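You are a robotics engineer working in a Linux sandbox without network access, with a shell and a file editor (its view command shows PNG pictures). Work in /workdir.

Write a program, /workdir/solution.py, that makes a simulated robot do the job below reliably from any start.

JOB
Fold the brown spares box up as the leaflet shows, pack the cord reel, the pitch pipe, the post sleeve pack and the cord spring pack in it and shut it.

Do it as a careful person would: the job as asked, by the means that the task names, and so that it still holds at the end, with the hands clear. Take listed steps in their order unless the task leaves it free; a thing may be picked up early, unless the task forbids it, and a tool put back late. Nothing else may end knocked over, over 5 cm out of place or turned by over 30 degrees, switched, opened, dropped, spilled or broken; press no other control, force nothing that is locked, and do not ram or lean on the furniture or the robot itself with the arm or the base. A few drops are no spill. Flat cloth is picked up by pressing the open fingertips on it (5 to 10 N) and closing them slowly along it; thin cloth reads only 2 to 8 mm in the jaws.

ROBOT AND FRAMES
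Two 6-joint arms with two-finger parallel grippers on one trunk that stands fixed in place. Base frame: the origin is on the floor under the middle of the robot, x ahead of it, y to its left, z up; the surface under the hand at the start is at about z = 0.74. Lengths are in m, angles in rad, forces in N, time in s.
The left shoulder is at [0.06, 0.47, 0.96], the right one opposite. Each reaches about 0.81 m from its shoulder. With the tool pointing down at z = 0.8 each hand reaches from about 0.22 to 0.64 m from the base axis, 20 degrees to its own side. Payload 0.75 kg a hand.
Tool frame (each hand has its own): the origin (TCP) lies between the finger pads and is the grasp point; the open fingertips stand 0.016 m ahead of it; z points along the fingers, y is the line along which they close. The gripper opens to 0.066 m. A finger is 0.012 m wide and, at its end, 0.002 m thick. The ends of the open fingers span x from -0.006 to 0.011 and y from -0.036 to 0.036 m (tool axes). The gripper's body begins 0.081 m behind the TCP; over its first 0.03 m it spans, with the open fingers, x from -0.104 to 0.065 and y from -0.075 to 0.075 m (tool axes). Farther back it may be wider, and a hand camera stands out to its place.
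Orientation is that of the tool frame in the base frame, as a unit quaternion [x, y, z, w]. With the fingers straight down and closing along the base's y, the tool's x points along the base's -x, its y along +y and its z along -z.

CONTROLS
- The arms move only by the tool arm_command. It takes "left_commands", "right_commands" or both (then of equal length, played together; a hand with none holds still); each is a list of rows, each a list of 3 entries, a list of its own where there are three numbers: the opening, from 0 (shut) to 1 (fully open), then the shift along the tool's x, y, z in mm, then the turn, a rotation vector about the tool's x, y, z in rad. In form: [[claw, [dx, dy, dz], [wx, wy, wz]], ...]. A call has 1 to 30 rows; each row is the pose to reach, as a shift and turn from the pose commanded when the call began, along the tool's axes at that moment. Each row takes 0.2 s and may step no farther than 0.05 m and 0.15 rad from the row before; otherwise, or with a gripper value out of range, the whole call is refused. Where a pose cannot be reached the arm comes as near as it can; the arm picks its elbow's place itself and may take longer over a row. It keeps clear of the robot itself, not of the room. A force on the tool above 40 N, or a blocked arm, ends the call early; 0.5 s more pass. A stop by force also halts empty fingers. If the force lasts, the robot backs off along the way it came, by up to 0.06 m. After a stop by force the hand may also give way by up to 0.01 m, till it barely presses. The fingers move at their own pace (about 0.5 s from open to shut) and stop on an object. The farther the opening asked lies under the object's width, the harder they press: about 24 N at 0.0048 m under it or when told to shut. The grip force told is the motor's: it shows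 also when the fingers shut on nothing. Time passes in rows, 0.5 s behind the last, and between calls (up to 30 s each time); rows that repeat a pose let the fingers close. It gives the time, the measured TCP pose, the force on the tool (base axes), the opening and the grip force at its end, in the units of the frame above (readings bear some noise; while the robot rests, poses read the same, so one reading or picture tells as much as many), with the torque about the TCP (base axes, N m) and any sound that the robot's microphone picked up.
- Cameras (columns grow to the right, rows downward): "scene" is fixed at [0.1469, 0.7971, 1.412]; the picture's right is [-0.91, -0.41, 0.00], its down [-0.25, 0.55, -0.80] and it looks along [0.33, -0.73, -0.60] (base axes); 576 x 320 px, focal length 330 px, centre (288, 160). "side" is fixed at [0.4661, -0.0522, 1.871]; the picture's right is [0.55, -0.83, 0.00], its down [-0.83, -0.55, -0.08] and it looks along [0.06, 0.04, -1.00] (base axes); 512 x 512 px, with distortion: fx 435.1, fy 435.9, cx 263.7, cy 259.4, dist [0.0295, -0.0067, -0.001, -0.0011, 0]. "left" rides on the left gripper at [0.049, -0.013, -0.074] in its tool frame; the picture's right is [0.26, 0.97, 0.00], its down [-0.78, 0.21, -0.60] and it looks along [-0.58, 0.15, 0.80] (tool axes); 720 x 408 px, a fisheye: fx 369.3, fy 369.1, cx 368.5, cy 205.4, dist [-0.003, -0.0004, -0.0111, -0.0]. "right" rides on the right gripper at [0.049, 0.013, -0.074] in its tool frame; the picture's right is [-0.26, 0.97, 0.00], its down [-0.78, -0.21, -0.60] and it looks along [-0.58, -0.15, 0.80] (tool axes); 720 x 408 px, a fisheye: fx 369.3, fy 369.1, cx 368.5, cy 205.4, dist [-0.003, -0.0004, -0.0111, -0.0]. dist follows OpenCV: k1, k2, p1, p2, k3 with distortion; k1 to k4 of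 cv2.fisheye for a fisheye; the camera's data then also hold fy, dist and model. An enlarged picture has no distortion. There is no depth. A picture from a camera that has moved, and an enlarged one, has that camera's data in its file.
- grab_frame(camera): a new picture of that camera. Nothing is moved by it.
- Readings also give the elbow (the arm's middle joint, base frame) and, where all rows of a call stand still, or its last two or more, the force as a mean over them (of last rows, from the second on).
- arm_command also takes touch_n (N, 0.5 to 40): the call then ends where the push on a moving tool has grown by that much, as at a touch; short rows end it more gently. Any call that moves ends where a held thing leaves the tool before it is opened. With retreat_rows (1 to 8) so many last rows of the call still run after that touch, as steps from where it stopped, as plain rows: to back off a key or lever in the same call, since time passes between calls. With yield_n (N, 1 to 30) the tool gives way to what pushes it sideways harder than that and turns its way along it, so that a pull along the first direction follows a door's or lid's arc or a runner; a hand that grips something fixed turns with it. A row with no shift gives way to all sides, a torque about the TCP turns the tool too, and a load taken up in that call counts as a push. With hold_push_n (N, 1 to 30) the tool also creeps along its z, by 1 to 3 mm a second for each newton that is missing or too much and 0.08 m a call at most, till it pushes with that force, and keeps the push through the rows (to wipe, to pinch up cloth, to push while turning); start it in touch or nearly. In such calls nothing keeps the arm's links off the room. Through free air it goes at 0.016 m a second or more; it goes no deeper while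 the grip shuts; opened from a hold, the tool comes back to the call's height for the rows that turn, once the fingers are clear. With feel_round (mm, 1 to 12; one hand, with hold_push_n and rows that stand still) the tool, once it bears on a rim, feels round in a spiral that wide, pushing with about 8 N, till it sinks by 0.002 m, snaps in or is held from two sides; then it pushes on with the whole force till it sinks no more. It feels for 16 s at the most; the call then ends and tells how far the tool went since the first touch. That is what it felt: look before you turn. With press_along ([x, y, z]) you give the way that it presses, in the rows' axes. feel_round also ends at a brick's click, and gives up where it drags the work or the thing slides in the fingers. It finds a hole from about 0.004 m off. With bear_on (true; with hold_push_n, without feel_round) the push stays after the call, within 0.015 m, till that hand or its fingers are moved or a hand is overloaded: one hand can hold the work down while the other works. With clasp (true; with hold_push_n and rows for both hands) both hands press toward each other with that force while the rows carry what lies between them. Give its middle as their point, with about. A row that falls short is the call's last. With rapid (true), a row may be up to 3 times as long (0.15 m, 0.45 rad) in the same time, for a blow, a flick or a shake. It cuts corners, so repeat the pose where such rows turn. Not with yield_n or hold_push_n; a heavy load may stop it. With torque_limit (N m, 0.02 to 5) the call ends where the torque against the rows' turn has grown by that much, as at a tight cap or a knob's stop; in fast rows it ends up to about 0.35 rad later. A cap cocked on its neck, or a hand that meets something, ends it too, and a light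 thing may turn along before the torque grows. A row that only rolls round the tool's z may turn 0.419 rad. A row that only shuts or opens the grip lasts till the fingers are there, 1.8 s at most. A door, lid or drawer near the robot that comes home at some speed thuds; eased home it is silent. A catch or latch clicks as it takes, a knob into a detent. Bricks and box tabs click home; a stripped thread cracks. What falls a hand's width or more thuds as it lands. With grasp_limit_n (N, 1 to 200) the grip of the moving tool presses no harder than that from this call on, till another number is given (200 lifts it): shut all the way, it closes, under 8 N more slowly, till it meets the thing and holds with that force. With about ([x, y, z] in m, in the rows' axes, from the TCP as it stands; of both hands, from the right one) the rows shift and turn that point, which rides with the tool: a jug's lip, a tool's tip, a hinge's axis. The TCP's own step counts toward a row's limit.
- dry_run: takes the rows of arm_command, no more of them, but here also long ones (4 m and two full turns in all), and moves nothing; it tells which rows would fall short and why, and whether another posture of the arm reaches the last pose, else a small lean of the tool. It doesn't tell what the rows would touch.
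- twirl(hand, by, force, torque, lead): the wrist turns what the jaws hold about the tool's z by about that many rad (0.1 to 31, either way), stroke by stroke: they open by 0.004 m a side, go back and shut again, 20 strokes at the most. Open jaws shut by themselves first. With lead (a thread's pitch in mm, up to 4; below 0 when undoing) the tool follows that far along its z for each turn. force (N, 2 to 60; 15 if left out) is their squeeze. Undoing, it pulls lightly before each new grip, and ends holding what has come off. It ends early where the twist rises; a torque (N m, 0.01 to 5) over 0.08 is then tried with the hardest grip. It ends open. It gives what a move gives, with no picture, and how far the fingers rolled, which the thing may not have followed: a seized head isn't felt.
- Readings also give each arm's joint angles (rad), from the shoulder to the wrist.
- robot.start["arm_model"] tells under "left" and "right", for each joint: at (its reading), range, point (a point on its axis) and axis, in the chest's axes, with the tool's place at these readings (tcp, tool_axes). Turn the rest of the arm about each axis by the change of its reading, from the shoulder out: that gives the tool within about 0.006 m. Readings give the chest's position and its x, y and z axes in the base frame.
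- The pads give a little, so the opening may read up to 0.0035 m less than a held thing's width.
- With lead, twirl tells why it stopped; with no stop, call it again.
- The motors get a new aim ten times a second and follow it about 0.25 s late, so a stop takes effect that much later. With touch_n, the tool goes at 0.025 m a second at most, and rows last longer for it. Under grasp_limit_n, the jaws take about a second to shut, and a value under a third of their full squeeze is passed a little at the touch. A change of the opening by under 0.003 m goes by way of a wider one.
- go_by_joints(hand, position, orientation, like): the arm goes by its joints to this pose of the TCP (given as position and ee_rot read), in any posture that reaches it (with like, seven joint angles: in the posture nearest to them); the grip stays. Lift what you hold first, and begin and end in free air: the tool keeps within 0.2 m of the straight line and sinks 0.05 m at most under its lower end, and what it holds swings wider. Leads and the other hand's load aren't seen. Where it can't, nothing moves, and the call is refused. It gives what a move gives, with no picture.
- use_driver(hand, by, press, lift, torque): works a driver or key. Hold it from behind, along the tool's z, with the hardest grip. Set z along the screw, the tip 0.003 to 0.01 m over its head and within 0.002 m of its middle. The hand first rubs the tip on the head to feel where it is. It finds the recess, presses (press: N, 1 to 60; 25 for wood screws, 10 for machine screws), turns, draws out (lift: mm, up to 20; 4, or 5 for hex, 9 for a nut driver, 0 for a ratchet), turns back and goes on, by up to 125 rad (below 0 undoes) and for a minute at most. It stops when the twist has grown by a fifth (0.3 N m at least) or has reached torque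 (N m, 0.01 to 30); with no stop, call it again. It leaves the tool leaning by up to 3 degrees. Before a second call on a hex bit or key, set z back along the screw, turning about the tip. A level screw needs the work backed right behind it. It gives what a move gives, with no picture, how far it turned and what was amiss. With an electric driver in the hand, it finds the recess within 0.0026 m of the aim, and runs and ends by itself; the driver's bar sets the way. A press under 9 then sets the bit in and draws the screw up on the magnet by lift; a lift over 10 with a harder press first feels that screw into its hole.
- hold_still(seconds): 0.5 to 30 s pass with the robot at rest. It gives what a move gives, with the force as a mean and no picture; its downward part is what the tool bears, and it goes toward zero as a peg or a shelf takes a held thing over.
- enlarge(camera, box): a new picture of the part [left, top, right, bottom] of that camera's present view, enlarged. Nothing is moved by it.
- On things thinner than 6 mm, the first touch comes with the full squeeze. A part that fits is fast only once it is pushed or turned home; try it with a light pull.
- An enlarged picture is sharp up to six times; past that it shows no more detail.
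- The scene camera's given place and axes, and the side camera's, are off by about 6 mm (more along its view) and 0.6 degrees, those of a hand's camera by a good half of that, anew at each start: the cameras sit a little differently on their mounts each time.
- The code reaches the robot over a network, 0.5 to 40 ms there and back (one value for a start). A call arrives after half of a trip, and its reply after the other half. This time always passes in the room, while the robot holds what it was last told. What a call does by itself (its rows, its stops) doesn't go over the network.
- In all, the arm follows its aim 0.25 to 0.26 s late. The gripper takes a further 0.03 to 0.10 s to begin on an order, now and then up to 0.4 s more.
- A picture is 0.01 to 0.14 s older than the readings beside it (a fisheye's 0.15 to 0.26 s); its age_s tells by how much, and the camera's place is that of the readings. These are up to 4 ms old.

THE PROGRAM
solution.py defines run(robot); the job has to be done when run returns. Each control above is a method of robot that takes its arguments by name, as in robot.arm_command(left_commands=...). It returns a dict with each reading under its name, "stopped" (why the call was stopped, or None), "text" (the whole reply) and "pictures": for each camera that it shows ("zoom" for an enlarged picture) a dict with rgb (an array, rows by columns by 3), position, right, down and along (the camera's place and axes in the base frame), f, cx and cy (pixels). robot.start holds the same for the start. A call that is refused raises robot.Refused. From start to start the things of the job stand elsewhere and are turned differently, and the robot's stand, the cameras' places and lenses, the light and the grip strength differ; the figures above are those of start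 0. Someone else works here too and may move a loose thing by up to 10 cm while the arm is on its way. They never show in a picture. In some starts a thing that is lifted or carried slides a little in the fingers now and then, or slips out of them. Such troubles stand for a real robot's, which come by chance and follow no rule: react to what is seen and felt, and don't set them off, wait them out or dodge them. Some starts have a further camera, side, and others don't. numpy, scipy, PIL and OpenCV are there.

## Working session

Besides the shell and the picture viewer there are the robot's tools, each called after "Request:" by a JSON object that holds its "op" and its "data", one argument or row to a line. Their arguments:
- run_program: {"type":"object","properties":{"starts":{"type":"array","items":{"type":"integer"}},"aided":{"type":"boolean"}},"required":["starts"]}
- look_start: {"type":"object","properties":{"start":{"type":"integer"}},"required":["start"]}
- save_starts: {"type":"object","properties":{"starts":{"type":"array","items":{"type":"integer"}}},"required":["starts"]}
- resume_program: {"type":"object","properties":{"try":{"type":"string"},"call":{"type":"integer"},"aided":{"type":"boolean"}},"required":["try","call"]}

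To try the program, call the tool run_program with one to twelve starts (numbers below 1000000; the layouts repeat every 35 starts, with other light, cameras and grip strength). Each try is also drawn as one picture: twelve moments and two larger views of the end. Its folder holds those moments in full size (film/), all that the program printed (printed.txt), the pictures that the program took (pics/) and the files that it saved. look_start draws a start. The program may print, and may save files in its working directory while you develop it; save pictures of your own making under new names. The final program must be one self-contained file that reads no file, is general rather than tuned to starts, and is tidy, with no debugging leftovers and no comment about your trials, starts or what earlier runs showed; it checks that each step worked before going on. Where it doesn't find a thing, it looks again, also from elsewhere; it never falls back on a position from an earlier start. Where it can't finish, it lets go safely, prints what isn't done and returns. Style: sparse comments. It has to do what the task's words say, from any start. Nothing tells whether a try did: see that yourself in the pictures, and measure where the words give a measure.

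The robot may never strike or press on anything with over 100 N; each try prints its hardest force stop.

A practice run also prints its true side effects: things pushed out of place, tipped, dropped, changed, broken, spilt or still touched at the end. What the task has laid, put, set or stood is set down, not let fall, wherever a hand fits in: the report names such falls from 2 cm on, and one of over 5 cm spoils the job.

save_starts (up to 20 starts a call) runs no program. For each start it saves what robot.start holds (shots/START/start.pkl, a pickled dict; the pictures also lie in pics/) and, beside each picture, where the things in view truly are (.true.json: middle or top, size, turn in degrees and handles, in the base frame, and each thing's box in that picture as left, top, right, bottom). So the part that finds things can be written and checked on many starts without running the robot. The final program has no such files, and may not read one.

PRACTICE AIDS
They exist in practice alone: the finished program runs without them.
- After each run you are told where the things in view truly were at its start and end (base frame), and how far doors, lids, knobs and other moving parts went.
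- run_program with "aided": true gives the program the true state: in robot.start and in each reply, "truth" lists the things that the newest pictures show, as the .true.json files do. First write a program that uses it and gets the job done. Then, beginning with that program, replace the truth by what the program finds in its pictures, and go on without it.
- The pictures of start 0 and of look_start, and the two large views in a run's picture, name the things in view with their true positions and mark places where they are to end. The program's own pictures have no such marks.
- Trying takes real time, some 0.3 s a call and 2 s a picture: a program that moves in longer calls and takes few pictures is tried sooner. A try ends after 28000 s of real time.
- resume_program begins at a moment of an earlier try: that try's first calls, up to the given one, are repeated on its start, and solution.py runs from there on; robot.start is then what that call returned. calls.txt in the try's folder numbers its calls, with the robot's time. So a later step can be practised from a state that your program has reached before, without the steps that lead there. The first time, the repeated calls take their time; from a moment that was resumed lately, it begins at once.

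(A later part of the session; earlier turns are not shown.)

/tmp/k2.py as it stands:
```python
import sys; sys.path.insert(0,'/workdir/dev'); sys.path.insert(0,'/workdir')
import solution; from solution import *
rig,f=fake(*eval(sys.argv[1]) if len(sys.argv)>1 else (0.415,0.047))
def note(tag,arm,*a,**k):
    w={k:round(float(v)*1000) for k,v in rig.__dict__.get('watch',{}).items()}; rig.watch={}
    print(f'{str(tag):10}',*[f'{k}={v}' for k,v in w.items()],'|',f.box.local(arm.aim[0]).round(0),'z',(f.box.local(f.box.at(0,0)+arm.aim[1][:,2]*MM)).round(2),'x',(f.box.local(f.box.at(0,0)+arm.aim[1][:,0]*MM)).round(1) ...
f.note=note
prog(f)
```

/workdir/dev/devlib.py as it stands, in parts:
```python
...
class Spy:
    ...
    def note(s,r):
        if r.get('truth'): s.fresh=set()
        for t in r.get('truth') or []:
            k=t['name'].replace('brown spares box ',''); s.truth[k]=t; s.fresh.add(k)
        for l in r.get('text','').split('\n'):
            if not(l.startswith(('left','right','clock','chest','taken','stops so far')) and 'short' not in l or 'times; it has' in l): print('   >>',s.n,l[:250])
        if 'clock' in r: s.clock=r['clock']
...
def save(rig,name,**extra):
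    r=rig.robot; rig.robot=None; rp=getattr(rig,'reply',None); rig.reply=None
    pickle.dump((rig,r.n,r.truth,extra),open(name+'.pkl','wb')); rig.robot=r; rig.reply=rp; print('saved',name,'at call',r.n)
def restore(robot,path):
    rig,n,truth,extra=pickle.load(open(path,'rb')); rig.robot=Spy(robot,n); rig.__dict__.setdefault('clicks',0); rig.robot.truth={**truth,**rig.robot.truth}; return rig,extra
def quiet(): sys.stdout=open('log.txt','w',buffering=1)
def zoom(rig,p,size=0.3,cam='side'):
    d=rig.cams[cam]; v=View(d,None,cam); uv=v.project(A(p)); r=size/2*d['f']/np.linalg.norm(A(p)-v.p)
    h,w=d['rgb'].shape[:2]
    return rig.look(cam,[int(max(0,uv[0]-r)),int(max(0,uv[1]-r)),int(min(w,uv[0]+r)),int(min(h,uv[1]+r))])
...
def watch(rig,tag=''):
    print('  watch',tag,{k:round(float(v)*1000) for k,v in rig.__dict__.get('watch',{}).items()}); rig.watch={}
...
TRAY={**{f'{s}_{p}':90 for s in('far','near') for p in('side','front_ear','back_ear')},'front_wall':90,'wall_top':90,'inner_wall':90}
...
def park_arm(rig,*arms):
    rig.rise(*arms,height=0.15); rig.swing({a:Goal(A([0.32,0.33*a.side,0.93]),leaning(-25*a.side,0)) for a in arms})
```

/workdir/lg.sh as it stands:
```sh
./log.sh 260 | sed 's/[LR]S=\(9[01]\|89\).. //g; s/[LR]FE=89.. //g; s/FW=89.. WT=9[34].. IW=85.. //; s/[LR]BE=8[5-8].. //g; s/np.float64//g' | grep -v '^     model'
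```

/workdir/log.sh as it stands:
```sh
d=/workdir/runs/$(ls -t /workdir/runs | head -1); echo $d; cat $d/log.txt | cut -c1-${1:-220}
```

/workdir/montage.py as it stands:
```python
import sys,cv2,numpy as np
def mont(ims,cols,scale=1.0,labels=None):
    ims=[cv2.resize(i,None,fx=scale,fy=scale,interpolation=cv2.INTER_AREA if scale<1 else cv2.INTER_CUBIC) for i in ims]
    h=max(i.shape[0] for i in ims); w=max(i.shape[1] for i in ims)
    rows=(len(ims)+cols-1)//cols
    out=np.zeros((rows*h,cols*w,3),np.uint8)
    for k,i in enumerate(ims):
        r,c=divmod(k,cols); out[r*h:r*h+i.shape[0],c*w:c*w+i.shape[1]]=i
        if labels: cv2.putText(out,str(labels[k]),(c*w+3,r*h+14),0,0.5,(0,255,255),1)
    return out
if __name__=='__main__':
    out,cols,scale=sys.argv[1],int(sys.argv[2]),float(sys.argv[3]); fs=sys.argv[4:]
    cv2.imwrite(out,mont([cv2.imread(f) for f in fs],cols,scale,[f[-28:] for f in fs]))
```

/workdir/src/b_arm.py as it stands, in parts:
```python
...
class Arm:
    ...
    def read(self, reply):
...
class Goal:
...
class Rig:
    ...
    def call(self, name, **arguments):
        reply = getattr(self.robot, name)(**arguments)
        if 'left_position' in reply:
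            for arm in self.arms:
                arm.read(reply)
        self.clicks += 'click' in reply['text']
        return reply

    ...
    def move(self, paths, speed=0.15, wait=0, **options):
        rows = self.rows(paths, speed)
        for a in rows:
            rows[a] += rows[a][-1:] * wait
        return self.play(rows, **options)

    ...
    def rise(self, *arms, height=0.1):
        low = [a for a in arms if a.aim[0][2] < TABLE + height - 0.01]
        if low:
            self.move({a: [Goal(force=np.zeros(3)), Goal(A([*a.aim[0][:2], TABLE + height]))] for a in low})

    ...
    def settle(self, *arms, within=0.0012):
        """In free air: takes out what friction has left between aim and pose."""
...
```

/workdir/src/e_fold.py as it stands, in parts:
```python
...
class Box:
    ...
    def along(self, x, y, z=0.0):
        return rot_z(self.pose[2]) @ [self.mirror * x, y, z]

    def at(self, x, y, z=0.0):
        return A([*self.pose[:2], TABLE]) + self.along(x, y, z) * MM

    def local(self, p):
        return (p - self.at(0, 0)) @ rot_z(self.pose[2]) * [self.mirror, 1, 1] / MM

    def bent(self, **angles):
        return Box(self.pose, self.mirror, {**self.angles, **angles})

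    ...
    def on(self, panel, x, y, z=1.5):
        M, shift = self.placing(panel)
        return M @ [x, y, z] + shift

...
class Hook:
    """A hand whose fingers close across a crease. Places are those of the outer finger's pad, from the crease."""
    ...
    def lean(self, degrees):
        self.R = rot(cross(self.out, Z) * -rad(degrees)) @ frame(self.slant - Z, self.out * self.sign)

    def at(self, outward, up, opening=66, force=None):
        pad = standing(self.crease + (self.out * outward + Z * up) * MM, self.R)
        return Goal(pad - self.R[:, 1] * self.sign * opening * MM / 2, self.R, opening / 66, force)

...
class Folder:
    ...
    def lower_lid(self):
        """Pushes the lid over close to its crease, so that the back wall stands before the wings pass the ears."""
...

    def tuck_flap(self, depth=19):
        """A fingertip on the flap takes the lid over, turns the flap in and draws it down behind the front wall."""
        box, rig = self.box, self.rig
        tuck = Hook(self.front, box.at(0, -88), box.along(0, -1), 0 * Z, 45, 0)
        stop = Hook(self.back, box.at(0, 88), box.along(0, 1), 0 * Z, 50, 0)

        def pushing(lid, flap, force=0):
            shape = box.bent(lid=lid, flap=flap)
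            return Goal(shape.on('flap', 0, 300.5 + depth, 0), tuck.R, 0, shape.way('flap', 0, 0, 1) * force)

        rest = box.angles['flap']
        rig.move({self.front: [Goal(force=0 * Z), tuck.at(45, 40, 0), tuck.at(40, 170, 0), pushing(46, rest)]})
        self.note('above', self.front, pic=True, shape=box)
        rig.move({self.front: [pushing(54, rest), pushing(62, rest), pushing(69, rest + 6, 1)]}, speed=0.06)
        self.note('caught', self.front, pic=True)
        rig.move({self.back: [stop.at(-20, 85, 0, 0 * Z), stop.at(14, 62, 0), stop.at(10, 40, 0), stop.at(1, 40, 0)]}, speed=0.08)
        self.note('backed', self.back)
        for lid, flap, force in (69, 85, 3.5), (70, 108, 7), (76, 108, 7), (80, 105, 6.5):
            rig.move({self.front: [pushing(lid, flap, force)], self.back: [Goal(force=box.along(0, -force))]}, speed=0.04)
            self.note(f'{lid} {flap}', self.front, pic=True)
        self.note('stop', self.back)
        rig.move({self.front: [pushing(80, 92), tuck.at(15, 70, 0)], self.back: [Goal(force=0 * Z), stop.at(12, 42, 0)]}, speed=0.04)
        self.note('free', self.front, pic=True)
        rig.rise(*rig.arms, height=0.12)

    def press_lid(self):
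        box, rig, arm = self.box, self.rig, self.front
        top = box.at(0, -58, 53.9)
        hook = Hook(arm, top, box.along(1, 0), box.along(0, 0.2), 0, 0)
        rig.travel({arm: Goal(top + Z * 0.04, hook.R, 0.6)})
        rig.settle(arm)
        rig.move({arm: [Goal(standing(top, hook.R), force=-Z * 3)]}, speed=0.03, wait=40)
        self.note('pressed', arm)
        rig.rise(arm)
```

Request:
{"op": "resume_program", "data": {
  "try": "058_start5",
  "call": 358,
  "aided": true
}}

```text
start 5: the program ran to its end; ended at 561 s after 71 calls; force stops 0; side effects: none; picture: runs/059_start5/film.png
truly, at the start (base frame, m): brown spares box middle [0.419, 0.119, 0.741], turned -172.0 degrees; cord reel middle [0.348, 0.378, 0.751], turned 176.0 degrees; brown spares box inside top [0.419, 0.117, 0.743], turned -172.0 degrees; pitch pipe middle [0.539, 0.362, 0.749], turned -23.0 degrees; post sleeve pack middle [0.317, -0.304, 0.75], turned -81.0 degrees; cord spring pack middle [0.388, -0.306, 0.749], turned -107.0 degrees; brown spares box right lid wing middle [0.34, -0.117, 0.741], turned to 0.0 degrees (shut 90.0, open 0.0); brown spares box right back ear middle [0.314, -0.009, 0.741], turned to 0.0 degrees (shut 90.0, open 0.0); brown spares box lid middle [0.45, -0.098, 0.741], turned to 0.0 degrees (shut 90.0, open 0.0); brown spares box back wall middle [0.435, 0.008, 0.741], turned to -0.0 degrees (shut 90.0, open 0.0); brown spares box front wall middle [0.403, 0.23, 0.741], turned to -0.0 degrees (shut 90.0, open 0.0); brown spares box wall top middle [0.398, 0.259, 0.741], turned to -0.0 degrees (shut 90.0, open 0.0); brown spares box right front ear middle [0.282, 0.213, 0.741], turned to -0.0 degrees (shut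 90.0, open 0.0); brown spares box inner wall middle [0.394, 0.287, 0.741], turned to -0.0 degrees (shut 90.0, open 0.0); brown spares box lid flap middle [0.465, -0.199, 0.741], turned to 0.0 degrees (shut 90.0, open 0.0); brown spares box right side middle [0.298, 0.102, 0.741], turned to 0.0 degrees (shut 90.0, open 0.0)
truly, at the end (base frame, m): brown spares box middle [0.375, 0.019, 0.741], turned 170.0 degrees; cord reel middle [0.348, 0.378, 0.751], turned 176.0 degrees; brown spares box inside top [0.375, 0.017, 0.743], turned 170.0 degrees; pitch pipe middle [0.539, 0.362, 0.749], turned -23.0 degrees; post sleeve pack middle [0.302, -0.305, 0.75], turned -68.0 degrees; cord spring pack middle [0.391, -0.332, 0.749], turned -91.0 degrees; brown spares box lid middle [0.355, -0.1, 0.862], turned to 40.0 degrees (shut 90.0, open 0.0); brown spares box lid flap middle [0.358, -0.083, 0.952], turned to 64.9 degrees (shut 90.0, open 0.0); brown spares box left lid wing middle [0.449, -0.097, 0.865], turned to 89.9 degrees (shut 90.0, open 0.0); brown spares box wall top middle [0.389, 0.101, 0.792], turned to 92.8 degrees (shut 90.0, open 0.0); brown spares box right lid wing middle [0.267, -0.065, 0.865], turned to 90.7 degrees (shut 90.0, open 0.0); brown spares box front wall middle [0.39, 0.104, 0.767], turned to 89.5 degrees (shut 90.0, open 0.0); brown spares box inner wall middle [0.389, 0.097, 0.767], turned to 86.4 degrees (shut 90.0, open 0.0); brown spares box back wall middle [0.357, -0.083, 0.761], turned to 49.3 degrees (shut 90.0, open 0.0); brown spares box left back ear middle [0.428, -0.076, 0.767], turned to 88.6 degrees (shut 90.0, open 0.0); brown spares box right back ear middle [0.294, -0.053, 0.767], turned to 87.3 degrees (shut 90.0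, open 0.0)
truly, parts that move: brown spares box right lid wing turns from 90 (shut) to 0 (open) degrees: 0 at the start, 0 to 153.3 on the way, 90.7 at the end; brown spares box right back ear turns from 90 (shut) to 0 (open) degrees: 0 at the start, 0 to 90.2 on the way, 87.3 at the end; brown spares box lid turns from 90 (shut) to 0 (open) degrees: 0 at the start, -0.2 to 76.1 on the way, 40 at the end; brown spares box back wall turns from 90 (shut) to 0 (open) degrees: -0 at the start, -1.1 to 90.5 on the way, 49.3 at the end; brown spares box front wall turns from 90 (shut) to 0 (open) degrees: -0 at the start, -0 to 90.3 on the way, 89.5 at the end; brown spares box wall top turns from 90 (shut) to 0 (open) degrees: -0 at the start, -0 to 93.9 on the way, 92.8 at the end; brown spares box right front ear turns from 90 (shut) to 0 (open) degrees: -0 at the start, -0 to 89.8 on the way, 89.6 at the end; brown spares box inner wall turns from 90 (shut) to 0 (open) degrees: -0 at the start, -0 to 86.4 on the way, 86.4 at the end
```

```bash
cd /workdir && ./lg.sh | tail -32; ls runs/059_start5/pics/*zoom.png
```

```text
/workdir/runs/059_start5
[361] sync | LID=27.3 FL=61.3 RW=91.0 LW=90.0 | box [0.37, -0.013, 0.741] 171.0 0
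  behind: p [  0.5 155.7  46.3] err [ 0.5  2.7 -0.2] F [-4.  4.  3.] w 0.0 N 18 [370]  | BW=39.2 LID=29.5 RW=91.0 LW=90.0 | box [0.37, -0.014, 0.741] 171.0 0
  52 32: p [  1.4 122.6  58.1] err [ 1.4  1.4 -0.3] F [-1.  3. -4.] w 0.0 N 18 [372]  | BW=50.6 LID=31.9 RW=91.0 LW=90.0 | box [0.37, -0.014, 0.741] 170.0 0
  68 37: p [  1.2 104.4  65.7] err [1.2 1.7 0.2] F [-2.  3. -4.] w 0.0 N 18 [374]  | BW=67.7 LID=31.9 RW=91.0 LW=90.0 | box [0.37, -0.015, 0.742] 170.0 0
  85 41: p [ 2.  84.6 67. ] err [2.  2.4 0.1] F [-4.  7.  4.] w 0.0 N 18 [376]  | RBE=89.2 LBE=89.2 BW=83.5 LID=38.4 RW=91.0 LW=90.0 | box [0.37, -0.015, 0.741] 171.0 0
  90 45: p [ 2.1 76.  65.3] err [ 2.1  1.1 -0.9] F [-4.  7.  6.] w 0.0 N 18 [378]  | RBE=89.8 LBE=89.8 BW=90.3 LID=41.7 RW=91.0 LW=90.0 | box [0.37, -0.015, 0.741] 171.0 0
  90 54: p [ 2.4 73.  63.2] err [ 2.4  5.7 -5.1] F [-4. 12.  6.] w 0.0 N 18 [380]  | RBE=90.1 LBE=90.1 FW=90.1 WT=93.6 IW=85.6 BW=90.5 LID=53.7 FL=61.3 LW=90.0 | box [0.37, -0.015, 0.741] 171.0 0
  90 62: p [ 4.1 63.4 64.4] err [ 4.1  6.1 -5.3] F [-5. 10.  5.] w 0.0 N 18 [382]  | RBE=90.2 LBE=90.5 FW=90.3 WT=93.0 IW=86.2 BW=90.5 LID=64.6 FL=61.3 LW=90.0 | box [0.371, -0.014, 0.741] 171.0 0
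  stop: p [  1.6 -88.4  29.9] err [ 1.6  1.6 -1.6] F [-5. -6.  3.] w 0.0 N 18 [384]  | RBE=90.2 LBE=90.5 FW=90.3 WT=93.0 IW=86.2 BW=90.5 LID=64.6 FL=61.3 LW=90.0 | box [0.371, -0.014, 0.741] 171.0 0
  watch  {'hands': 9000, 'plat': 69, '-foot': -509, 'body z': 32, 'elbow': 86, 'q4': 53}
saved a at call 384
  above: p [ -1.1 -50.6 160.7] err [-1.1 -1.3 -0.7] F [-6. -5.  1.] w 0.0 N 18 [387]  | RBE=90.0 LBE=90.2 WT=92.8 BW=90.5 LID=62.6 FL=61.3 RW=91.0 LW=90.0 | box [0.371, -0.012, 0.741] 171.0 0
  caught: p [ -0.1 -79.3  95.9] err [-0.1  0.5 -2.2] F [ 2. -0.  4.] w 0.0 N 18 [390]  | RBE=90.0 LBE=90.0 FW=89.5 WT=92.8 IW=86.4 BW=90.5 LID=71.8 FL=61.3 LW=90.0 | box [0.371, -0.014, 0.741] 171.0 0
  backed: p [ 3.6 92.4 41.4] err [ 3.6  3.4 -0.2] F [-3.  5.  3.] w 0.0 N 18 [392]  | RBE=90.0 LBE=90.0 FW=89.5 WT=92.8 IW=86.4 BW=90.5 LID=72.0 FL=61.3 LW=90.0 | box [0.371, -0.014, 0.741] 171.0 0
  69 85: p [ -0.3 -74.7  91.2] err [-0.3  0.6 -3.2] F [-7. -8.  4.] w 0.0 N 18 [395]  | RBE=89.6 LBE=89.6 FW=89.5 WT=92.8 IW=86.4 BW=89.9 LID=73.2 FL=74.5 LW=90.0 | box [0.37, -0.017, 0.741] 171.0 0
  70 108: p [  1.4 -67.8  91.7] err [1.4 0.9 2.5] F [ -6. -11.   5.] w 0.0 N 18 [398]  | RBE=89.4 LBE=89.4 FW=89.5 WT=92.8 IW=86.4 BW=85.7 LID=76.1 FL=104.5 LW=90.0 | box [0.372, -0.014, 0.741] 170.0 0
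  76 108: p [ -0.  -65.8  77.6] err [-0.   5.9  4.9] F [ 1. -3.  4.] w 0.0 N 18 [401]  | RBE=89.3 LBE=89.3 FW=89.5 WT=92.8 IW=86.4 BW=85.2 LID=73.0 FL=112.2 LW=89.9 | box [0.371, -0.011, 0.742] 170.0 0
  80 105: p [ -1.4 -65.9  65.3] err [-1.4  7.9  3.7] F [1. 1. 2.] w 0.0 N 18 [404]  | FW=89.5 WT=92.8 IW=86.4 BW=54.1 LID=40.1 | box [0.375, 0.017, 0.741] 170.0 0
  stop: p [ 0.5 85.9 43.5] err [ 0.5 -3.1  1.9] F [-2.  4.  3.] w 0.0 N 18 [405]  | FW=89.5 WT=92.8 IW=86.4 BW=54.1 LID=40.1 | box [0.375, 0.017, 0.741] 170.0 0
  free: p [  -0.7 -103.2   66.9] err [-0.7 -0.2 -4.5] F [ 8.  4. -5.] w 0.0 N 18 [408]  | FW=89.5 WT=92.8 IW=86.4 BW=49.3 LID=40.0 RW=90.7 LW=89.9 | box [0.375, 0.019, 0.741] 170.0 0
  watch  {'hands': 9000, 'plat': 94, '-foot': -470, 'body z': 32, 'elbow': 163, 'q4': 53}
saved b at call 409
  pressed: p [ -2.  -61.   49.2] err [-2.  -3.  -5.9] F [-3. -2.  1.] w 40.0 N 0 [420]  | FW=89.5 WT=92.8 IW=86.4 BW=49.3 LID=40.0 | box [0.375, 0.019, 0.741] 170.0 0
  end: p [-104.5 -328.7  190. ] err [0.6 1.6 0. ] F [ 7.  3. -1.] w 40.0 N 0 [425]  | FW=89.5 WT=92.8 IW=86.4 BW=49.3 LID=40.0 FL=64.9 RW=90.7 LW=89.9 | box [0.375, 0.019, 0.741] 170.0 0
  later: p [-106.1 -329.8  190.2] err [-1.   0.5  0.2] F [ 3.  1. -0.] w 40.0 N 0 [428]  | FW=89.5 WT=92.8 IW=86.4 BW=49.3 LID=40.0 FL=64.9 RW=90.7 LW=89.9 | box [0.375, 0.019, 0.741] 170.0 0
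runs/059_start5/pics/428_zoom.png
runs/059_start5/pics/443_zoom.png
runs/059_start5/pics/446_zoom.png
runs/059_start5/pics/449_zoom.png
runs/059_start5/pics/454_zoom.png
runs/059_start5/pics/457_zoom.png
runs/059_start5/pics/460_zoom.png
runs/059_start5/pics/463_zoom.png
runs/059_start5/pics/467_zoom.png
runs/059_start5/pics/485_zoom.png
runs/059_start5/pics/487_zoom.png
runs/059_start5/pics/491_zoom.png
```

```bash
cd /workdir
python3 - <<'E'
s=open('/workdir/src/e_fold.py').read()
a=s.index("    def tuck_flap(self"); b=s.index("    def press_lid(self):")
s=s[:a]+'''    def tuck_flap(self):
        """One jaw takes the lid over while the other turns the flap in; the second hand backs the box."""
        box, rig, arm = self.box, self.rig, self.front
        tuck = Hook(arm, box.at(0, -88), box.along(0, -1), 0 * Z, 30, 0)
        stop = Hook(self.back, box.at(0, 88), box.along(0, 1), 0 * Z, 50, 0)

        def astride(lid, flap, force=0, down=1):
            ahead = (22.5 * np.cos(rad(flap)) + 1.5) / np.sin(rad(flap))
            _, y, z = box.local(box.bent(lid=lid).on('lid', 0, 300.5 + ahead, 24))
            tuck.lean(lid - 54)
            return tuck.at(-88 - y, z, 41, box.along(0, force, -down))

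        def pressing(height, force):
            tuck.lean(36)
            return tuck.at(14, height - 66 * np.sin(rad(36)), 66, -Z * force)

        rig.move({arm: [Goal(force=0 * Z), tuck.at(45, 40, 0), tuck.at(40, 170, 41), astride(46, 54, 0, 0)]})
        self.note('above', arm, pic=True, shape=box)
        rig.move({arm: [astride(54, 54, 0, 0), astride(62, 54, 0, 0), astride(69, 56)]}, speed=0.06)
        self.note('caught', arm, pic=True)
        rig.move({self.back: [stop.at(-20, 85, 0, 0 * Z), stop.at(14, 62, 0), stop.at(10, 45, 0), stop.at(-1, 45, 0)]}, speed=0.08)
        self.note('backed', self.back)
        for lid, flap, force in (69, 85, 3), (69, 106, 6), (75, 106, 6), (80, 104, 6):
            rig.move({arm: [astride(lid, flap, force, 2)], self.back: [Goal(force=box.along(0, -force))]}, speed=0.04)
            self.note(f'{lid} {flap}', arm, pic=True)
        self.note('stop', self.back)
        rig.move({arm: [astride(79, 70, 0, 1)], self.back: [Goal(force=0 * Z)]}, speed=0.04)
        self.note('eased', arm, pic=True)
        rig.move({arm: [pressing(78, 1), pressing(53, 3)]}, speed=0.03, wait=40)
        self.note('pressed', arm, pic=True)
        rig.move({arm: [pressing(70, 0)], self.back: [stop.at(12, 46, 0)]}, speed=0.04)
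        self.note('free', arm, pic=True)
        rig.rise(*rig.arms, height=0.12)

'''+s[b:]
open('/workdir/src/e_fold.py','w').write(s)
E
cat > solution.py <<'E'
import sys; sys.path.insert(0,'/workdir/dev')
from devlib import *
def prog(f):
    rig=f.rig; real=hasattr(rig.robot,'note')
    if not real:
        f.box=f.box.bent(**TRAY,back_wall=35,lid=27,flap=61,far_wing=90,near_wing=90); f.lower_lid()
    f.tuck_flap(); watch(rig)
    if real: save(rig,'b',box=f.box)
    park_arm(rig,*rig.arms); f.note('end',f.front,pic=True)
    if real:
        zoom(rig,f.box.at(0,0,30),0.3,'scene'); rig.call('hold_still',seconds=20); f.note('later',f.front); zoom(rig,f.box.at(0,0,30),0.3,'side')
def run(robot):
    quiet(); rig,ex_=restore(robot,'/workdir/runs/059_start5/a.pkl')
    f=Folder(rig,ex_['box'])
    prog(f)
E
python3 /tmp/k2.py "(0.37,-0.013,-9)" 2>&1 | tail -14 | cut -c1-220
```

```text
stop       | [  0. -90.  32.] z [ 0.    0.79 -0.62] x [-1.  0.  0.] q [-0.6  0.7  1.8 -1.4  0.8  0.7] 
above      hands=65 plat=106 -foot=-469 body z=32 elbow=66 q4=70 | [  0. -39. 160.] z [ 0.   -0.14 -0.99] x [-1.  0.  0.] q [-1.   0.9  0.7  0.1  1.7 -0.8] left:flap 74 right:lid 32
caught     hands=71 plat=106 -foot=-405 body z=75 elbow=87 q4=99 | [  0. -70. 102.] z [ 0.    0.26 -0.97] x [-1.  0.  0.] q [-0.8  0.6  1.4 -0.2  1.  -0.5] 
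backed     hands=9000 plat=96 -foot=-405 body z=51 elbow=206 q4=54 | [-0. 87. 47.] z [-0.   -0.77 -0.64] x [-1.  0.  0.] q [ 0.6  0.5  2.1  1.9  0.6 -1. ] 
69 85      hands=9000 plat=98 -foot=-406 body z=51 elbow=137 q4=60 | [  0. -57.  97.] z [ 0.    0.26 -0.97] x [-1.  0.  0.] q [-0.8  0.6  1.4 -0.2  1.  -0.6] 
69 106     hands=9000 plat=98 -foot=-406 body z=51 elbow=134 q4=60 | [ -0. -49.  94.] z [ 0.    0.26 -0.97] x [-1.  0.  0.] q [-0.9  0.6  1.3 -0.2  1.  -0.6] 
75 106     hands=9000 plat=98 -foot=-417 body z=51 elbow=140 q4=60 | [  0. -53.  80.] z [ 0.    0.36 -0.93] x [-1.  0.  0.] q [-0.8  0.6  1.5 -0.4  0.9 -0.4] 
80 104     hands=9000 plat=98 -foot=-426 body z=51 elbow=149 q4=60 | [ -0. -55.  68.] z [ 0.    0.44 -0.9 ] x [-1.  0.  0.] q [-0.8  0.6  1.5 -0.5  0.8 -0.3] 
stop       | [-0. 87. 47.] z [-0.   -0.77 -0.64] x [-1.  0.  0.] q [ 0.6  0.5  2.1  1.9  0.6 -1. ] 
eased      hands=9000 plat=98 -foot=-426 body z=51 elbow=154 q4=60 | [  0. -69.  73.] z [-0.    0.42 -0.91] x [-1.  0.  0.] q [-0.8  0.6  1.6 -0.5  0.8 -0.3] 
pressed    hands=9000 plat=98 -foot=-452 body z=51 elbow=159 q4=68 | [  0. -75.  35.] z [ 0.    0.59 -0.81] x [-1.  0.  0.] q [-0.7  0.7  1.7 -0.9  0.7  0.2] 
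free       hands=9000 plat=96 -foot=-449 body z=52 elbow=168 q4=60 | [  0. -75.  52.] z [ 0.    0.59 -0.81] x [-1.  0.  0.] q [-0.7  0.6  1.7 -0.9  0.7  0.1] 
  watch  {'hands': 9000, 'plat': 96, '-foot': -444, 'body z': 52, 'elbow': 165, 'q4': 58}
end        hands=9000 plat=117 -foot=-413 body z=125 elbow=162 q4=58 | [-103. -331.  190.] z [-0.  0. -1.] x [-1.  -0.3  0. ] q [-0.5 -0.1  2.1  0.   1.2 -0.1] 
```

Request:
{"op": "resume_program", "data": {
  "try": "059_start5",
  "call": 384,
  "aided": true
}}

```text
start 5: the program ran to its end; ended at 541 s after 39 calls; force stops 1, the hardest at 40 N; side effects: none; picture: runs/060_start5/film.png
truly, at the start (base frame, m): brown spares box middle [0.419, 0.119, 0.741], turned -172.0 degrees; cord reel middle [0.348, 0.378, 0.751], turned 176.0 degrees; brown spares box inside top [0.419, 0.117, 0.743], turned -172.0 degrees; pitch pipe middle [0.539, 0.362, 0.749], turned -23.0 degrees; post sleeve pack middle [0.317, -0.304, 0.75], turned -81.0 degrees; cord spring pack middle [0.388, -0.306, 0.749], turned -107.0 degrees; brown spares box right lid wing middle [0.34, -0.117, 0.741], turned to 0.0 degrees (shut 90.0, open 0.0); brown spares box right back ear middle [0.314, -0.009, 0.741], turned to 0.0 degrees (shut 90.0, open 0.0); brown spares box lid middle [0.45, -0.098, 0.741], turned to 0.0 degrees (shut 90.0, open 0.0); brown spares box back wall middle [0.435, 0.008, 0.741], turned to -0.0 degrees (shut 90.0, open 0.0); brown spares box front wall middle [0.403, 0.23, 0.741], turned to -0.0 degrees (shut 90.0, open 0.0); brown spares box wall top middle [0.398, 0.259, 0.741], turned to -0.0 degrees (shut 90.0, open 0.0); brown spares box right front ear middle [0.282, 0.213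, 0.741], turned to -0.0 degrees (shut 90.0, open 0.0); brown spares box inner wall middle [0.394, 0.287, 0.741], turned to -0.0 degrees (shut 90.0, open 0.0); brown spares box lid flap middle [0.465, -0.199, 0.741], turned to 0.0 degrees (shut 90.0, open 0.0); brown spares box right side middle [0.298, 0.102, 0.741], turned to 0.0 degrees (shut 90.0, open 0.0)
truly, at the end (base frame, m): brown spares box middle [0.364, 0.129, 0.741], turned 160.0 degrees; cord reel middle [0.348, 0.378, 0.751], turned 176.0 degrees; brown spares box inside top [0.364, 0.127, 0.743], turned 160.0 degrees; pitch pipe middle [0.539, 0.362, 0.749], turned -23.0 degrees; post sleeve pack middle [0.302, -0.305, 0.75], turned -68.0 degrees; cord spring pack middle [0.391, -0.332, 0.749], turned -91.0 degrees; brown spares box wall top middle [0.392, 0.207, 0.792], turned to 93.8 degrees (shut 90.0, open 0.0); brown spares box front wall middle [0.393, 0.21, 0.767], turned to 89.5 degrees (shut 90.0, open 0.0); brown spares box inner wall middle [0.391, 0.204, 0.767], turned to 85.4 degrees (shut 90.0, open 0.0); brown spares box right side middle [0.273, 0.161, 0.767], turned to 90.2 degrees (shut 90.0, open 0.0); brown spares box right lid wing middle [0.245, 0.066, 0.864], turned to 90.8 degrees (shut 90.0, open 0.0); brown spares box lid flap middle [0.331, 0.037, 0.951], turned to 65.9 degrees (shut 90.0, open 0.0); brown spares box right back ear middle [0.272, 0.072, 0.767], turned to 87.2 degrees (shut 90.0, open 0.0); brown spares box left side middle [0.455, 0.096, 0.767], turned to 90.2 degrees (shut 90.0, open 0.0); brown spares box lid middle [0.324, 0.017, 0.861], turned to 43.3 degrees (shut 90.0, open 0.0); brown spares box left lid wing middle [0.418, 0.005, 0.864], turned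 to 89.9 degrees (shut 90.0, open 0.0)
truly, parts that move: brown spares box right lid wing turns from 90 (shut) to 0 (open) degrees: 0 at the start, 0 to 91 on the way, 90.8 at the end; brown spares box right back ear turns from 90 (shut) to 0 (open) degrees: 0 at the start, 0 to 90.2 on the way, 87.2 at the end; brown spares box lid turns from 90 (shut) to 0 (open) degrees: 0 at the start, 0 to 79.9 on the way, 43.3 at the end; brown spares box back wall turns from 90 (shut) to 0 (open) degrees: -0 at the start, -0 to 90.5 on the way, 73.2 at the end; brown spares box front wall turns from 90 (shut) to 0 (open) degrees: -0 at the start, -0 to 90.5 on the way, 89.5 at the end; brown spares box wall top turns from 90 (shut) to 0 (open) degrees: -0 at the start, -0 to 94 on the way, 93.8 at the end; brown spares box right front ear turns from 90 (shut) to 0 (open) degrees: -0 at the start, -0 to -0 on the way, -0 at the end; brown spares box inner wall turns from 90 (shut) to 0 (open) degrees: -0 at the start, -0 to 86.3 on the way, 85.4 at the end
```

```bash
cd /workdir && ./lg.sh | tail -32; python3 montage.py v/m.png 4 0.8 runs/060_start5/pics/*zoom.png
```

```text
/workdir/runs/060_start5
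  above: p [  0.7 -38.4 154.9] err [ 0.7  0.7 -4.6] F [-10. -10.  -3.] w 41.4 N 0 [387]  | RBE=90.0 LBE=90.2 WT=92.9 BW=90.5 LID=62.4 FL=61.3 RW=91.0 LW=90.0 | box [0.371, -0.012, 0.741] 171.0 0
  caught: p [ -0.4 -69.5  94.4] err [-0.4  0.2 -7.3] F [ 8.  7. -1.] w 41.4 N 0 [390]  | RBE=90.0 LBE=90.0 FW=89.5 WT=92.9 IW=86.3 BW=90.5 LID=71.1 FL=62.2 RW=91.0 LW=90.0 | box [0.371, -0.012, 0.741] 171.0 0
  backed: p [ 1.  89.3 46.6] err [1.  2.3 0. ] F [-4.  5.  4.] w 0.0 N 18 [392]  | RBE=90.0 LBE=90.0 FW=89.5 WT=92.9 IW=86.3 BW=90.5 LID=71.0 FL=62.3 RW=91.0 LW=90.0 | box [0.371, -0.012, 0.741] 171.0 0
  69 85: p [  0.7 -56.7  92.4] err [ 0.7  0.4 -4.5] F [ -8. -10.   2.] w 41.9 N 1 [395]  | RBE=89.7 LBE=89.7 FW=89.5 WT=92.9 IW=86.3 BW=90.1 LID=70.5 FL=87.8 RW=91.0 LW=90.0 | box [0.37, -0.014, 0.741] 171.0 0
  69 106: p [  0.1 -45.8  90.8] err [ 0.1  3.5 -3.1] F [ -7. -12.   2.] w 42.3 N 2 [398]  | RBE=89.6 LBE=89.6 FW=89.5 WT=92.9 IW=86.3 BW=89.8 LID=70.7 FL=115.9 RW=91.0 LW=90.0 | box [0.37, -0.014, 0.741] 171.0 0
  75 106: p [ -2.8 -47.1  76.2] err [-2.8  5.7 -3.4] F [ 8.  4. -0.] w 42.4 N 2 [401]  | RBE=89.9 LBE=89.9 FW=89.5 WT=92.9 IW=86.3 BW=90.4 LID=75.1 FL=119.4 RW=91.0 LW=90.0 | box [0.369, -0.013, 0.742] 172.0 0
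  80 104: p [ -4.  -49.4  64.7] err [-4.  6. -3.] F [ 7.  4. -1.] w 42.6 N 3 [404]  | RBE=90.0 LBE=90.0 FW=89.5 WT=92.9 IW=86.3 BW=90.5 LID=79.9 FL=118.7 RW=91.0 LW=90.0 | box [0.368, -0.013, 0.742] 172.0 0
  stop: p [ 0.1 86.3 46.5] err [ 0.1 -0.7 -0. ] F [-3.  6.  1.] w 0.0 N 18 [405]  | RBE=90.0 LBE=90.0 FW=89.5 WT=92.9 IW=86.3 BW=90.5 LID=79.9 FL=118.7 RW=91.0 LW=90.0 | box [0.368, -0.013, 0.742] 172.0 0
  eased: p [ -1.6 -68.7  68. ] err [-1.6  0.  -4.8] F [ 6.  7. -3.] w 42.8 N 4 [408]  | RBE=90.0 LBE=90.0 FW=89.5 WT=92.9 IW=86.3 BW=90.5 LID=78.5 FL=115.8 RW=91.0 LW=90.0 | box [0.373, 0.005, 0.741] 172.0 0
   >> 409 stopped in row 11 (left hand): the force on the tool passed its limit at 40 N (the readings are from after the stop); the commanded pose is now the measured one
  pressed: p [  9.9 -65.6  75.9] err [0. 0. 0.] F [-3. -2.  5.] w 65.0 N 0 [411]  | RBE=89.4 LBE=89.4 FW=90.5 WT=94.0 IW=85.3 BW=86.8 LID=73.7 FL=67.6 RW=91.0 LW=90.0 | box [0.38, -0.004, 0.741] 171.0 0
  free: p [  9.2 -67.8  73.8] err [ 9.2  7.5 22. ] F [ 6.  4. 18.] w 63.7 N 0 [414]  | RBE=89.4 LBE=89.4 BW=87.0 LID=74.7 FL=66.0 RW=91.0 LW=90.0 | box [0.38, -0.001, 0.743] 171.0 1
  watch  {'hands': 65, 'plat': 95, '-foot': -470, 'body z': 32, 'elbow': 66, 'q4': 53}
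saved b at call 415
  end: p [-103.2 -329.9  192.2] err [1.8 0.4 2.2] F [ 7.  3. -1.] w 65.9 N 0 [419]  | LID=43.3 FL=65.9 RW=90.8 LW=89.9 | box [0.364, 0.129, 0.741] 160.0 0
  later: p [-105.6 -332.2  192.4] err [-0.5 -1.8  2.4] F [ 2.  1. -2.] w 65.9 N 0 [422]  | LID=43.3 FL=65.9 RW=90.8 LW=89.9 | box [0.364, 0.129, 0.741] 160.0 0
```

View /workdir/v/m.png

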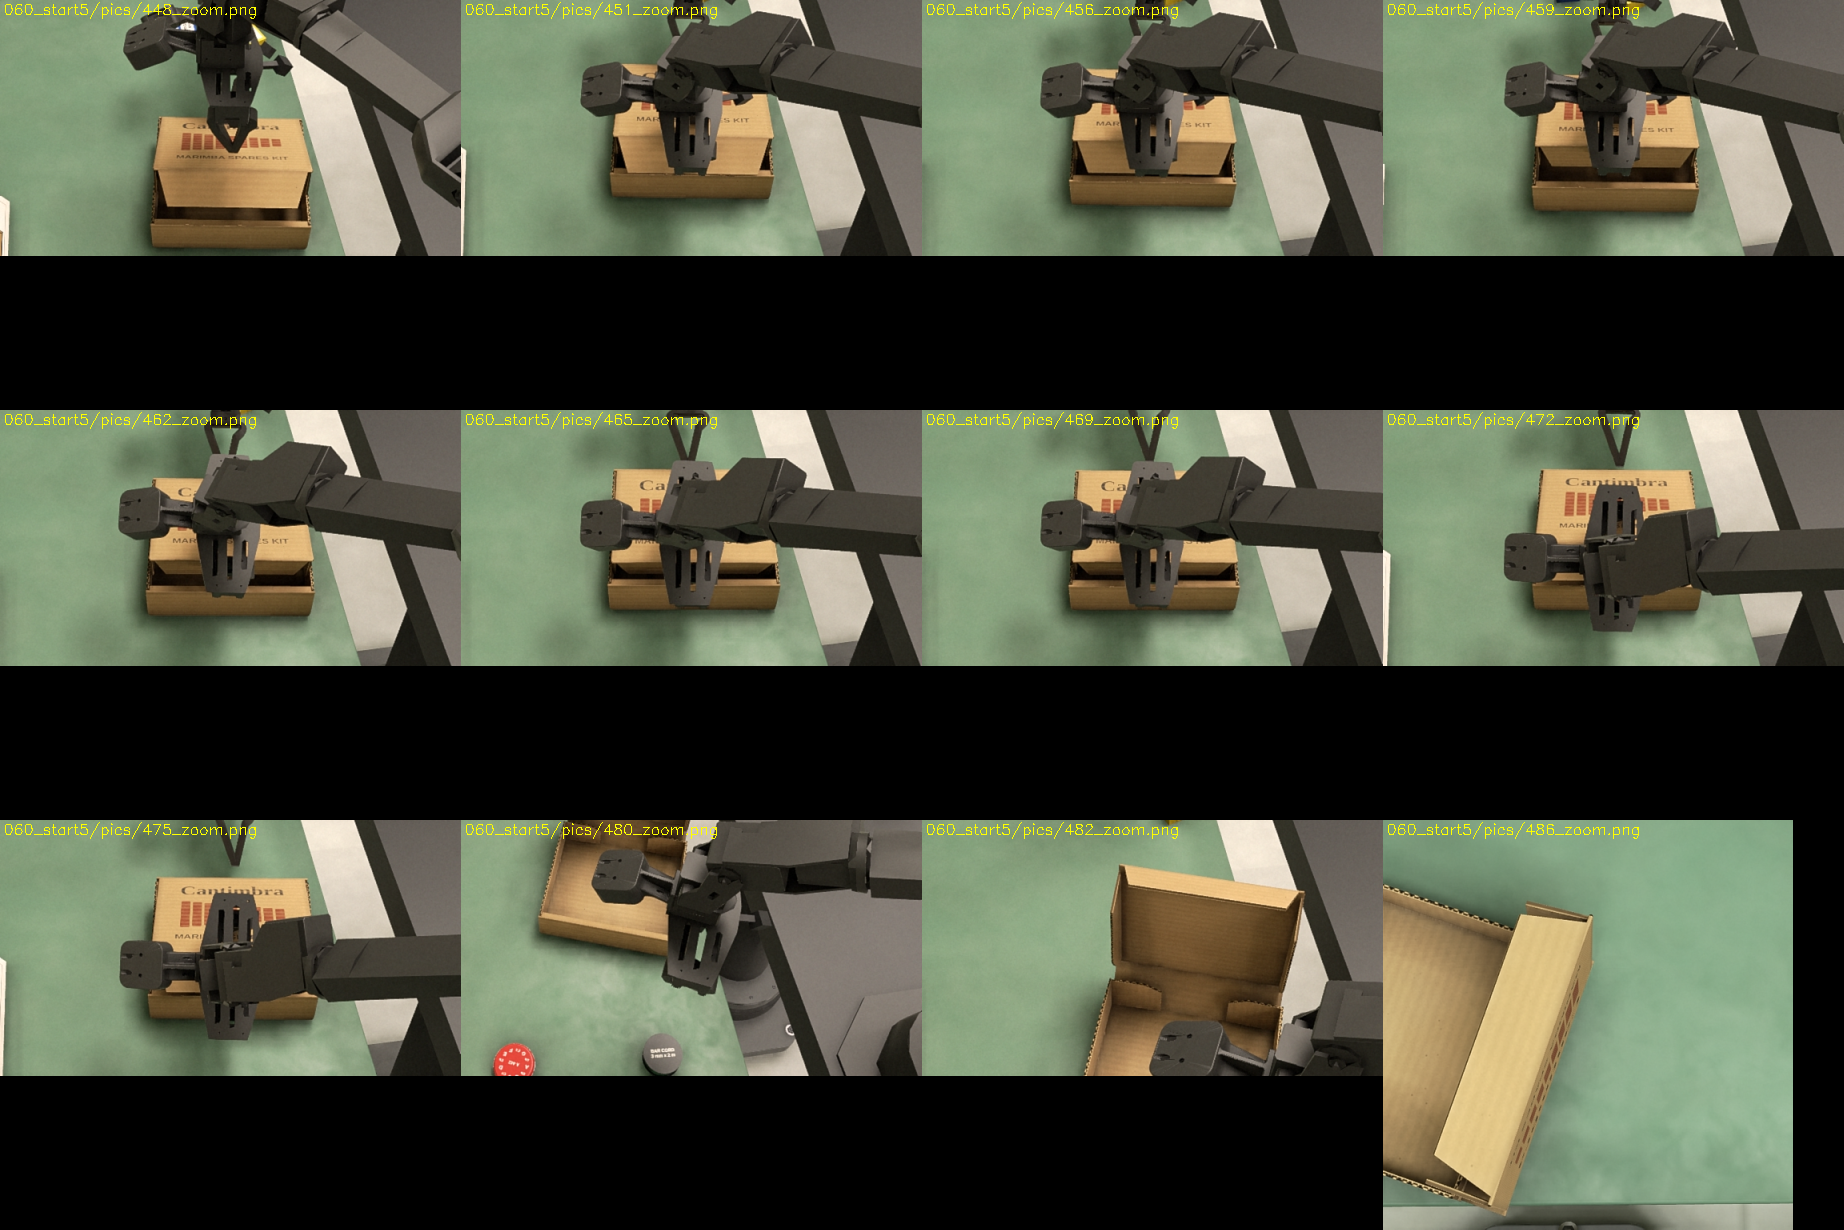

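```bash
cd /workdir
python3 - <<'E'
s=open('/workdir/src/e_fold.py').read()
a=s.index("    def tuck_flap(self"); b=s.index("    def press_lid(self):")
s=s[:a]+'''    def tuck_flap(self):
        """One jaw takes the lid over while the other turns the flap in; the second hand backs the box."""
        box, rig, arm = self.box, self.rig, self.front
        tuck = Hook(arm, box.at(0, -88), box.along(0, -1), 0 * Z, 15, 0)
        stop = Hook(self.back, box.at(0, 88), box.along(0, 1), 0 * Z, 50, 0)

        def on_lid(lid, behind, lean, opening, force):
            _, y, z = box.local(box.bent(lid=lid).on('lid', 0, 300.5 - behind, 0))
            tuck.lean(lean)
            return tuck.at(opening * np.cos(rad(lean)) - 88 - y, z - opening * np.sin(rad(lean)), opening, force)

        def astride(lid, flap, push=0, down=0):
            lean = max(6, lid - 63)
            across, deep = 37 * np.cos(rad(lean + 90 - lid)), 37 * np.sin(rad(lean + 90 - lid))
            ahead = ((deep - 1.5) * np.cos(rad(flap)) + 1.5) / np.sin(rad(flap))
            return on_lid(lid, across - ahead, lean, 37, box.along(0, push, -down))

        rig.move({arm: [Goal(force=0 * Z), tuck.at(45, 40, 0), tuck.at(40, 170, 37), on_lid(48, 14, 6, 37, 0 * Z)]})
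        rig.move({arm: [on_lid(51, 14, 6, 37, 0 * Z)]}, speed=0.06)
        rig.settle(arm, within=0.002)
        self.note('above', arm, pic=True, shape=box)
        rig.move({arm: [on_lid(60, 15, 6, 37, 0 * Z), astride(69, 55, 0, 0.5)]}, speed=0.06)
        self.note('caught', arm, pic=True)
        rig.move({self.back: [stop.at(-20, 85, 0, 0 * Z), stop.at(14, 62, 0), stop.at(10, 45, 0), stop.at(-1, 45, 0)]}, speed=0.08)
        self.note('backed', self.back)
        for lid, flap, force in (69, 85, 2.5), (69, 106, 4.5), (74, 108, 4.5), (79, 106, 4):
            rig.move({arm: [astride(lid, flap, force, 1)], self.back: [Goal(force=box.along(0, -force))]}, speed=0.04)
            self.note(f'{lid} {flap}', arm, pic=True)
        self.note('stop', self.back)
        rig.move({arm: [on_lid(79, 30, 2, 37, -Z), on_lid(79, 26, 2, 66, -Z)], self.back: [Goal(force=0 * Z)]}, speed=0.04, wait=2)
        self.note('eased', arm, pic=True)
        rig.move({arm: [on_lid(90.5, 26, 8, 66, -Z * 3)]}, speed=0.03, wait=40)
        self.note('pressed', arm, pic=True)
        rig.move({arm: [on_lid(80, 26, 8, 66, 0 * Z)], self.back: [stop.at(12, 46, 0)]}, speed=0.04)
        self.note('free', arm, pic=True)
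        rig.rise(*rig.arms, height=0.12)
'''
open('/workdir/src/e_fold.py','w').write(s)
E
python3 /tmp/k2.py "(0.37,-0.013,-9)" 2>&1 | tail -14 | cut -c1-220
```

```text
stop       | [  0. -90.  32.] z [ 0.    0.79 -0.62] x [-1.  0.  0.] q [-0.6  0.7  1.8 -1.4  0.8  0.7] 
above      hands=89 plat=106 -foot=-469 body z=32 elbow=107 q4=69 | [  0. -47. 146.] z [-0.    0.1  -0.99] x [-1.  0.  0.] q [-0.9  0.7  1.1 -0.1  1.3 -0.7] left:flap 56 right:lid 32
caught     hands=85 plat=106 -foot=-399 body z=75 elbow=115 q4=116 | [  0. -64. 103.] z [-0.    0.1  -0.99] x [-1.  0.  0.] q [-0.9  0.7  1.3 -0.1  1.2 -0.7] 
backed     hands=89 plat=96 -foot=-404 body z=51 elbow=206 q4=54 | [-0. 87. 47.] z [-0.   -0.77 -0.64] x [-1.  0.  0.] q [ 0.6  0.5  2.1  1.9  0.6 -1. ] 
69 85      hands=9000 plat=98 -foot=-404 body z=51 elbow=122 q4=60 | [  0. -55. 100.] z [-0.    0.1  -0.99] x [-1.  0.  0.] q [-0.9  0.7  1.2 -0.1  1.2 -0.7] 
69 106     hands=9000 plat=98 -foot=-404 body z=51 elbow=119 q4=60 | [  0. -50.  98.] z [-0.    0.1  -0.99] x [-1.  0.  0.] q [-0.9  0.7  1.2 -0.1  1.2 -0.7] 
74 108     hands=9000 plat=98 -foot=-407 body z=51 elbow=125 q4=60 | [  0. -53.  86.] z [-0.    0.19 -0.98] x [-1.  0.  0.] q [-0.9  0.7  1.3 -0.2  1.  -0.6] 
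79 106     hands=9000 plat=98 -foot=-416 body z=51 elbow=135 q4=60 | [ -0. -56.  74.] z [ 0.    0.28 -0.96] x [-1.  0.  0.] q [-0.8  0.7  1.4 -0.3  0.9 -0.5] 
stop       | [-0. 87. 47.] z [-0.   -0.77 -0.64] x [-1.  0.  0.] q [ 0.6  0.5  2.1  1.9  0.6 -1. ] 
eased      hands=9000 plat=98 -foot=-414 body z=51 elbow=120 q4=60 | [ -0. -81.  79.] z [ 0.    0.03 -1.  ] x [-1.  0.  0.] q [-0.9  0.7  1.3 -0.   1.1 -0.7] 
pressed    hands=9000 plat=98 -foot=-427 body z=51 elbow=130 q4=96 | [ -0. -83.  48.] z [-0.    0.14 -0.99] x [-1.  0.  0.] q [-0.8  0.7  1.4 -0.1  1.  -0.6] 
free       hands=9000 plat=96 -foot=-424 body z=52 elbow=138 q4=60 | [ -0. -81.  73.] z [-0.    0.14 -0.99] x [-1.  0.  0.] q [-0.8  0.7  1.4 -0.1  1.  -0.6] 
  watch  {'hands': 9000, 'plat': 96, '-foot': -416, 'body z': 52, 'elbow': 133, 'q4': 58}
end        hands=9000 plat=117 -foot=-395 body z=125 elbow=128 q4=58 | [-103. -331.  190.] z [-0.  0. -1.] x [-1.  -0.3  0. ] q [-0.5 -0.1  2.1  0.   1.2 -0.1] 
```

Request:
{"op": "resume_program", "data": {
  "try": "059_start5",
  "call": 384,
  "aided": true
}}

```text
start 5: the program ran to its end; ended at 552 s after 44 calls; force stops 0; side effects: none; picture: runs/061_start5/film.png
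truly, at the start (base frame, m): brown spares box middle [0.419, 0.119, 0.741], turned -172.0 degrees; cord reel middle [0.348, 0.378, 0.751], turned 176.0 degrees; brown spares box inside top [0.419, 0.117, 0.743], turned -172.0 degrees; pitch pipe middle [0.539, 0.362, 0.749], turned -23.0 degrees; post sleeve pack middle [0.317, -0.304, 0.75], turned -81.0 degrees; cord spring pack middle [0.388, -0.306, 0.749], turned -107.0 degrees; brown spares box right lid wing middle [0.34, -0.117, 0.741], turned to 0.0 degrees (shut 90.0, open 0.0); brown spares box right back ear middle [0.314, -0.009, 0.741], turned to 0.0 degrees (shut 90.0, open 0.0); brown spares box lid middle [0.45, -0.098, 0.741], turned to 0.0 degrees (shut 90.0, open 0.0); brown spares box back wall middle [0.435, 0.008, 0.741], turned to -0.0 degrees (shut 90.0, open 0.0); brown spares box front wall middle [0.403, 0.23, 0.741], turned to -0.0 degrees (shut 90.0, open 0.0); brown spares box wall top middle [0.398, 0.259, 0.741], turned to -0.0 degrees (shut 90.0, open 0.0); brown spares box right front ear middle [0.282, 0.213, 0.741], turned to -0.0 degrees (shut 90.0, open 0.0); brown spares box inner wall middle [0.394, 0.287, 0.741], turned to -0.0 degrees (shut 90.0, open 0.0); brown spares box lid flap middle [0.465, -0.199, 0.741], turned to 0.0 degrees (shut 90.0, open 0.0); brown spares box right side middle [0.298, 0.102, 0.741], turned to 0.0 degrees (shut 90.0, open 0.0)
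truly, at the end (base frame, m): brown spares box middle [0.373, 0.021, 0.741], turned 168.0 degrees; cord reel middle [0.348, 0.378, 0.751], turned 176.0 degrees; brown spares box inside top [0.373, 0.02, 0.743], turned 168.0 degrees; pitch pipe middle [0.539, 0.362, 0.749], turned -23.0 degrees; post sleeve pack middle [0.302, -0.305, 0.75], turned -68.0 degrees; cord spring pack middle [0.391, -0.332, 0.749], turned -91.0 degrees; brown spares box lid middle [0.352, -0.081, 0.861], turned to 51.2 degrees (shut 90.0, open 0.0); brown spares box right front ear middle [0.325, 0.117, 0.767], turned to 89.6 degrees (shut 90.0, open 0.0); brown spares box wall top middle [0.39, 0.103, 0.792], turned to 92.7 degrees (shut 90.0, open 0.0); brown spares box lid flap middle [0.359, -0.047, 0.95], turned to 53.6 degrees (shut 90.0, open 0.0); brown spares box front wall middle [0.391, 0.106, 0.767], turned to 89.5 degrees (shut 90.0, open 0.0); brown spares box left lid wing middle [0.446, -0.08, 0.86], turned to 89.9 degrees (shut 90.0, open 0.0); brown spares box inner wall middle [0.39, 0.099, 0.767], turned to 86.5 degrees (shut 90.0, open 0.0); brown spares box right lid wing middle [0.266, -0.042, 0.86], turned to 90.8 degrees (shut 90.0, open 0.0); brown spares box back wall middle [0.352, -0.08, 0.761], turned to 49.5 degrees (shut 90.0, open 0.0); brown spares box left back ear middle [0.423, -0.075, 0.767], turned to 88.6 degrees (shut 90.0, open 0.0)
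truly, parts that move: brown spares box right lid wing turns from 90 (shut) to 0 (open) degrees: 0 at the start, 0 to 91 on the way, 90.8 at the end; brown spares box right back ear turns from 90 (shut) to 0 (open) degrees: 0 at the start, 0 to 90.2 on the way, 87.3 at the end; brown spares box lid turns from 90 (shut) to 0 (open) degrees: 0 at the start, 0 to 86.9 on the way, 51.2 at the end; brown spares box back wall turns from 90 (shut) to 0 (open) degrees: -0 at the start, -0 to 90.5 on the way, 49.5 at the end; brown spares box front wall turns from 90 (shut) to 0 (open) degrees: -0 at the start, -0 to 90.3 on the way, 89.5 at the end; brown spares box wall top turns from 90 (shut) to 0 (open) degrees: -0 at the start, -0 to 93 on the way, 92.7 at the end; brown spares box right front ear turns from 90 (shut) to 0 (open) degrees: -0 at the start, -0 to 89.6 on the way, 89.6 at the end; brown spares box inner wall turns from 90 (shut) to 0 (open) degrees: -0 at the start, -0 to 86.5 on the way, 86.5 at the end
```

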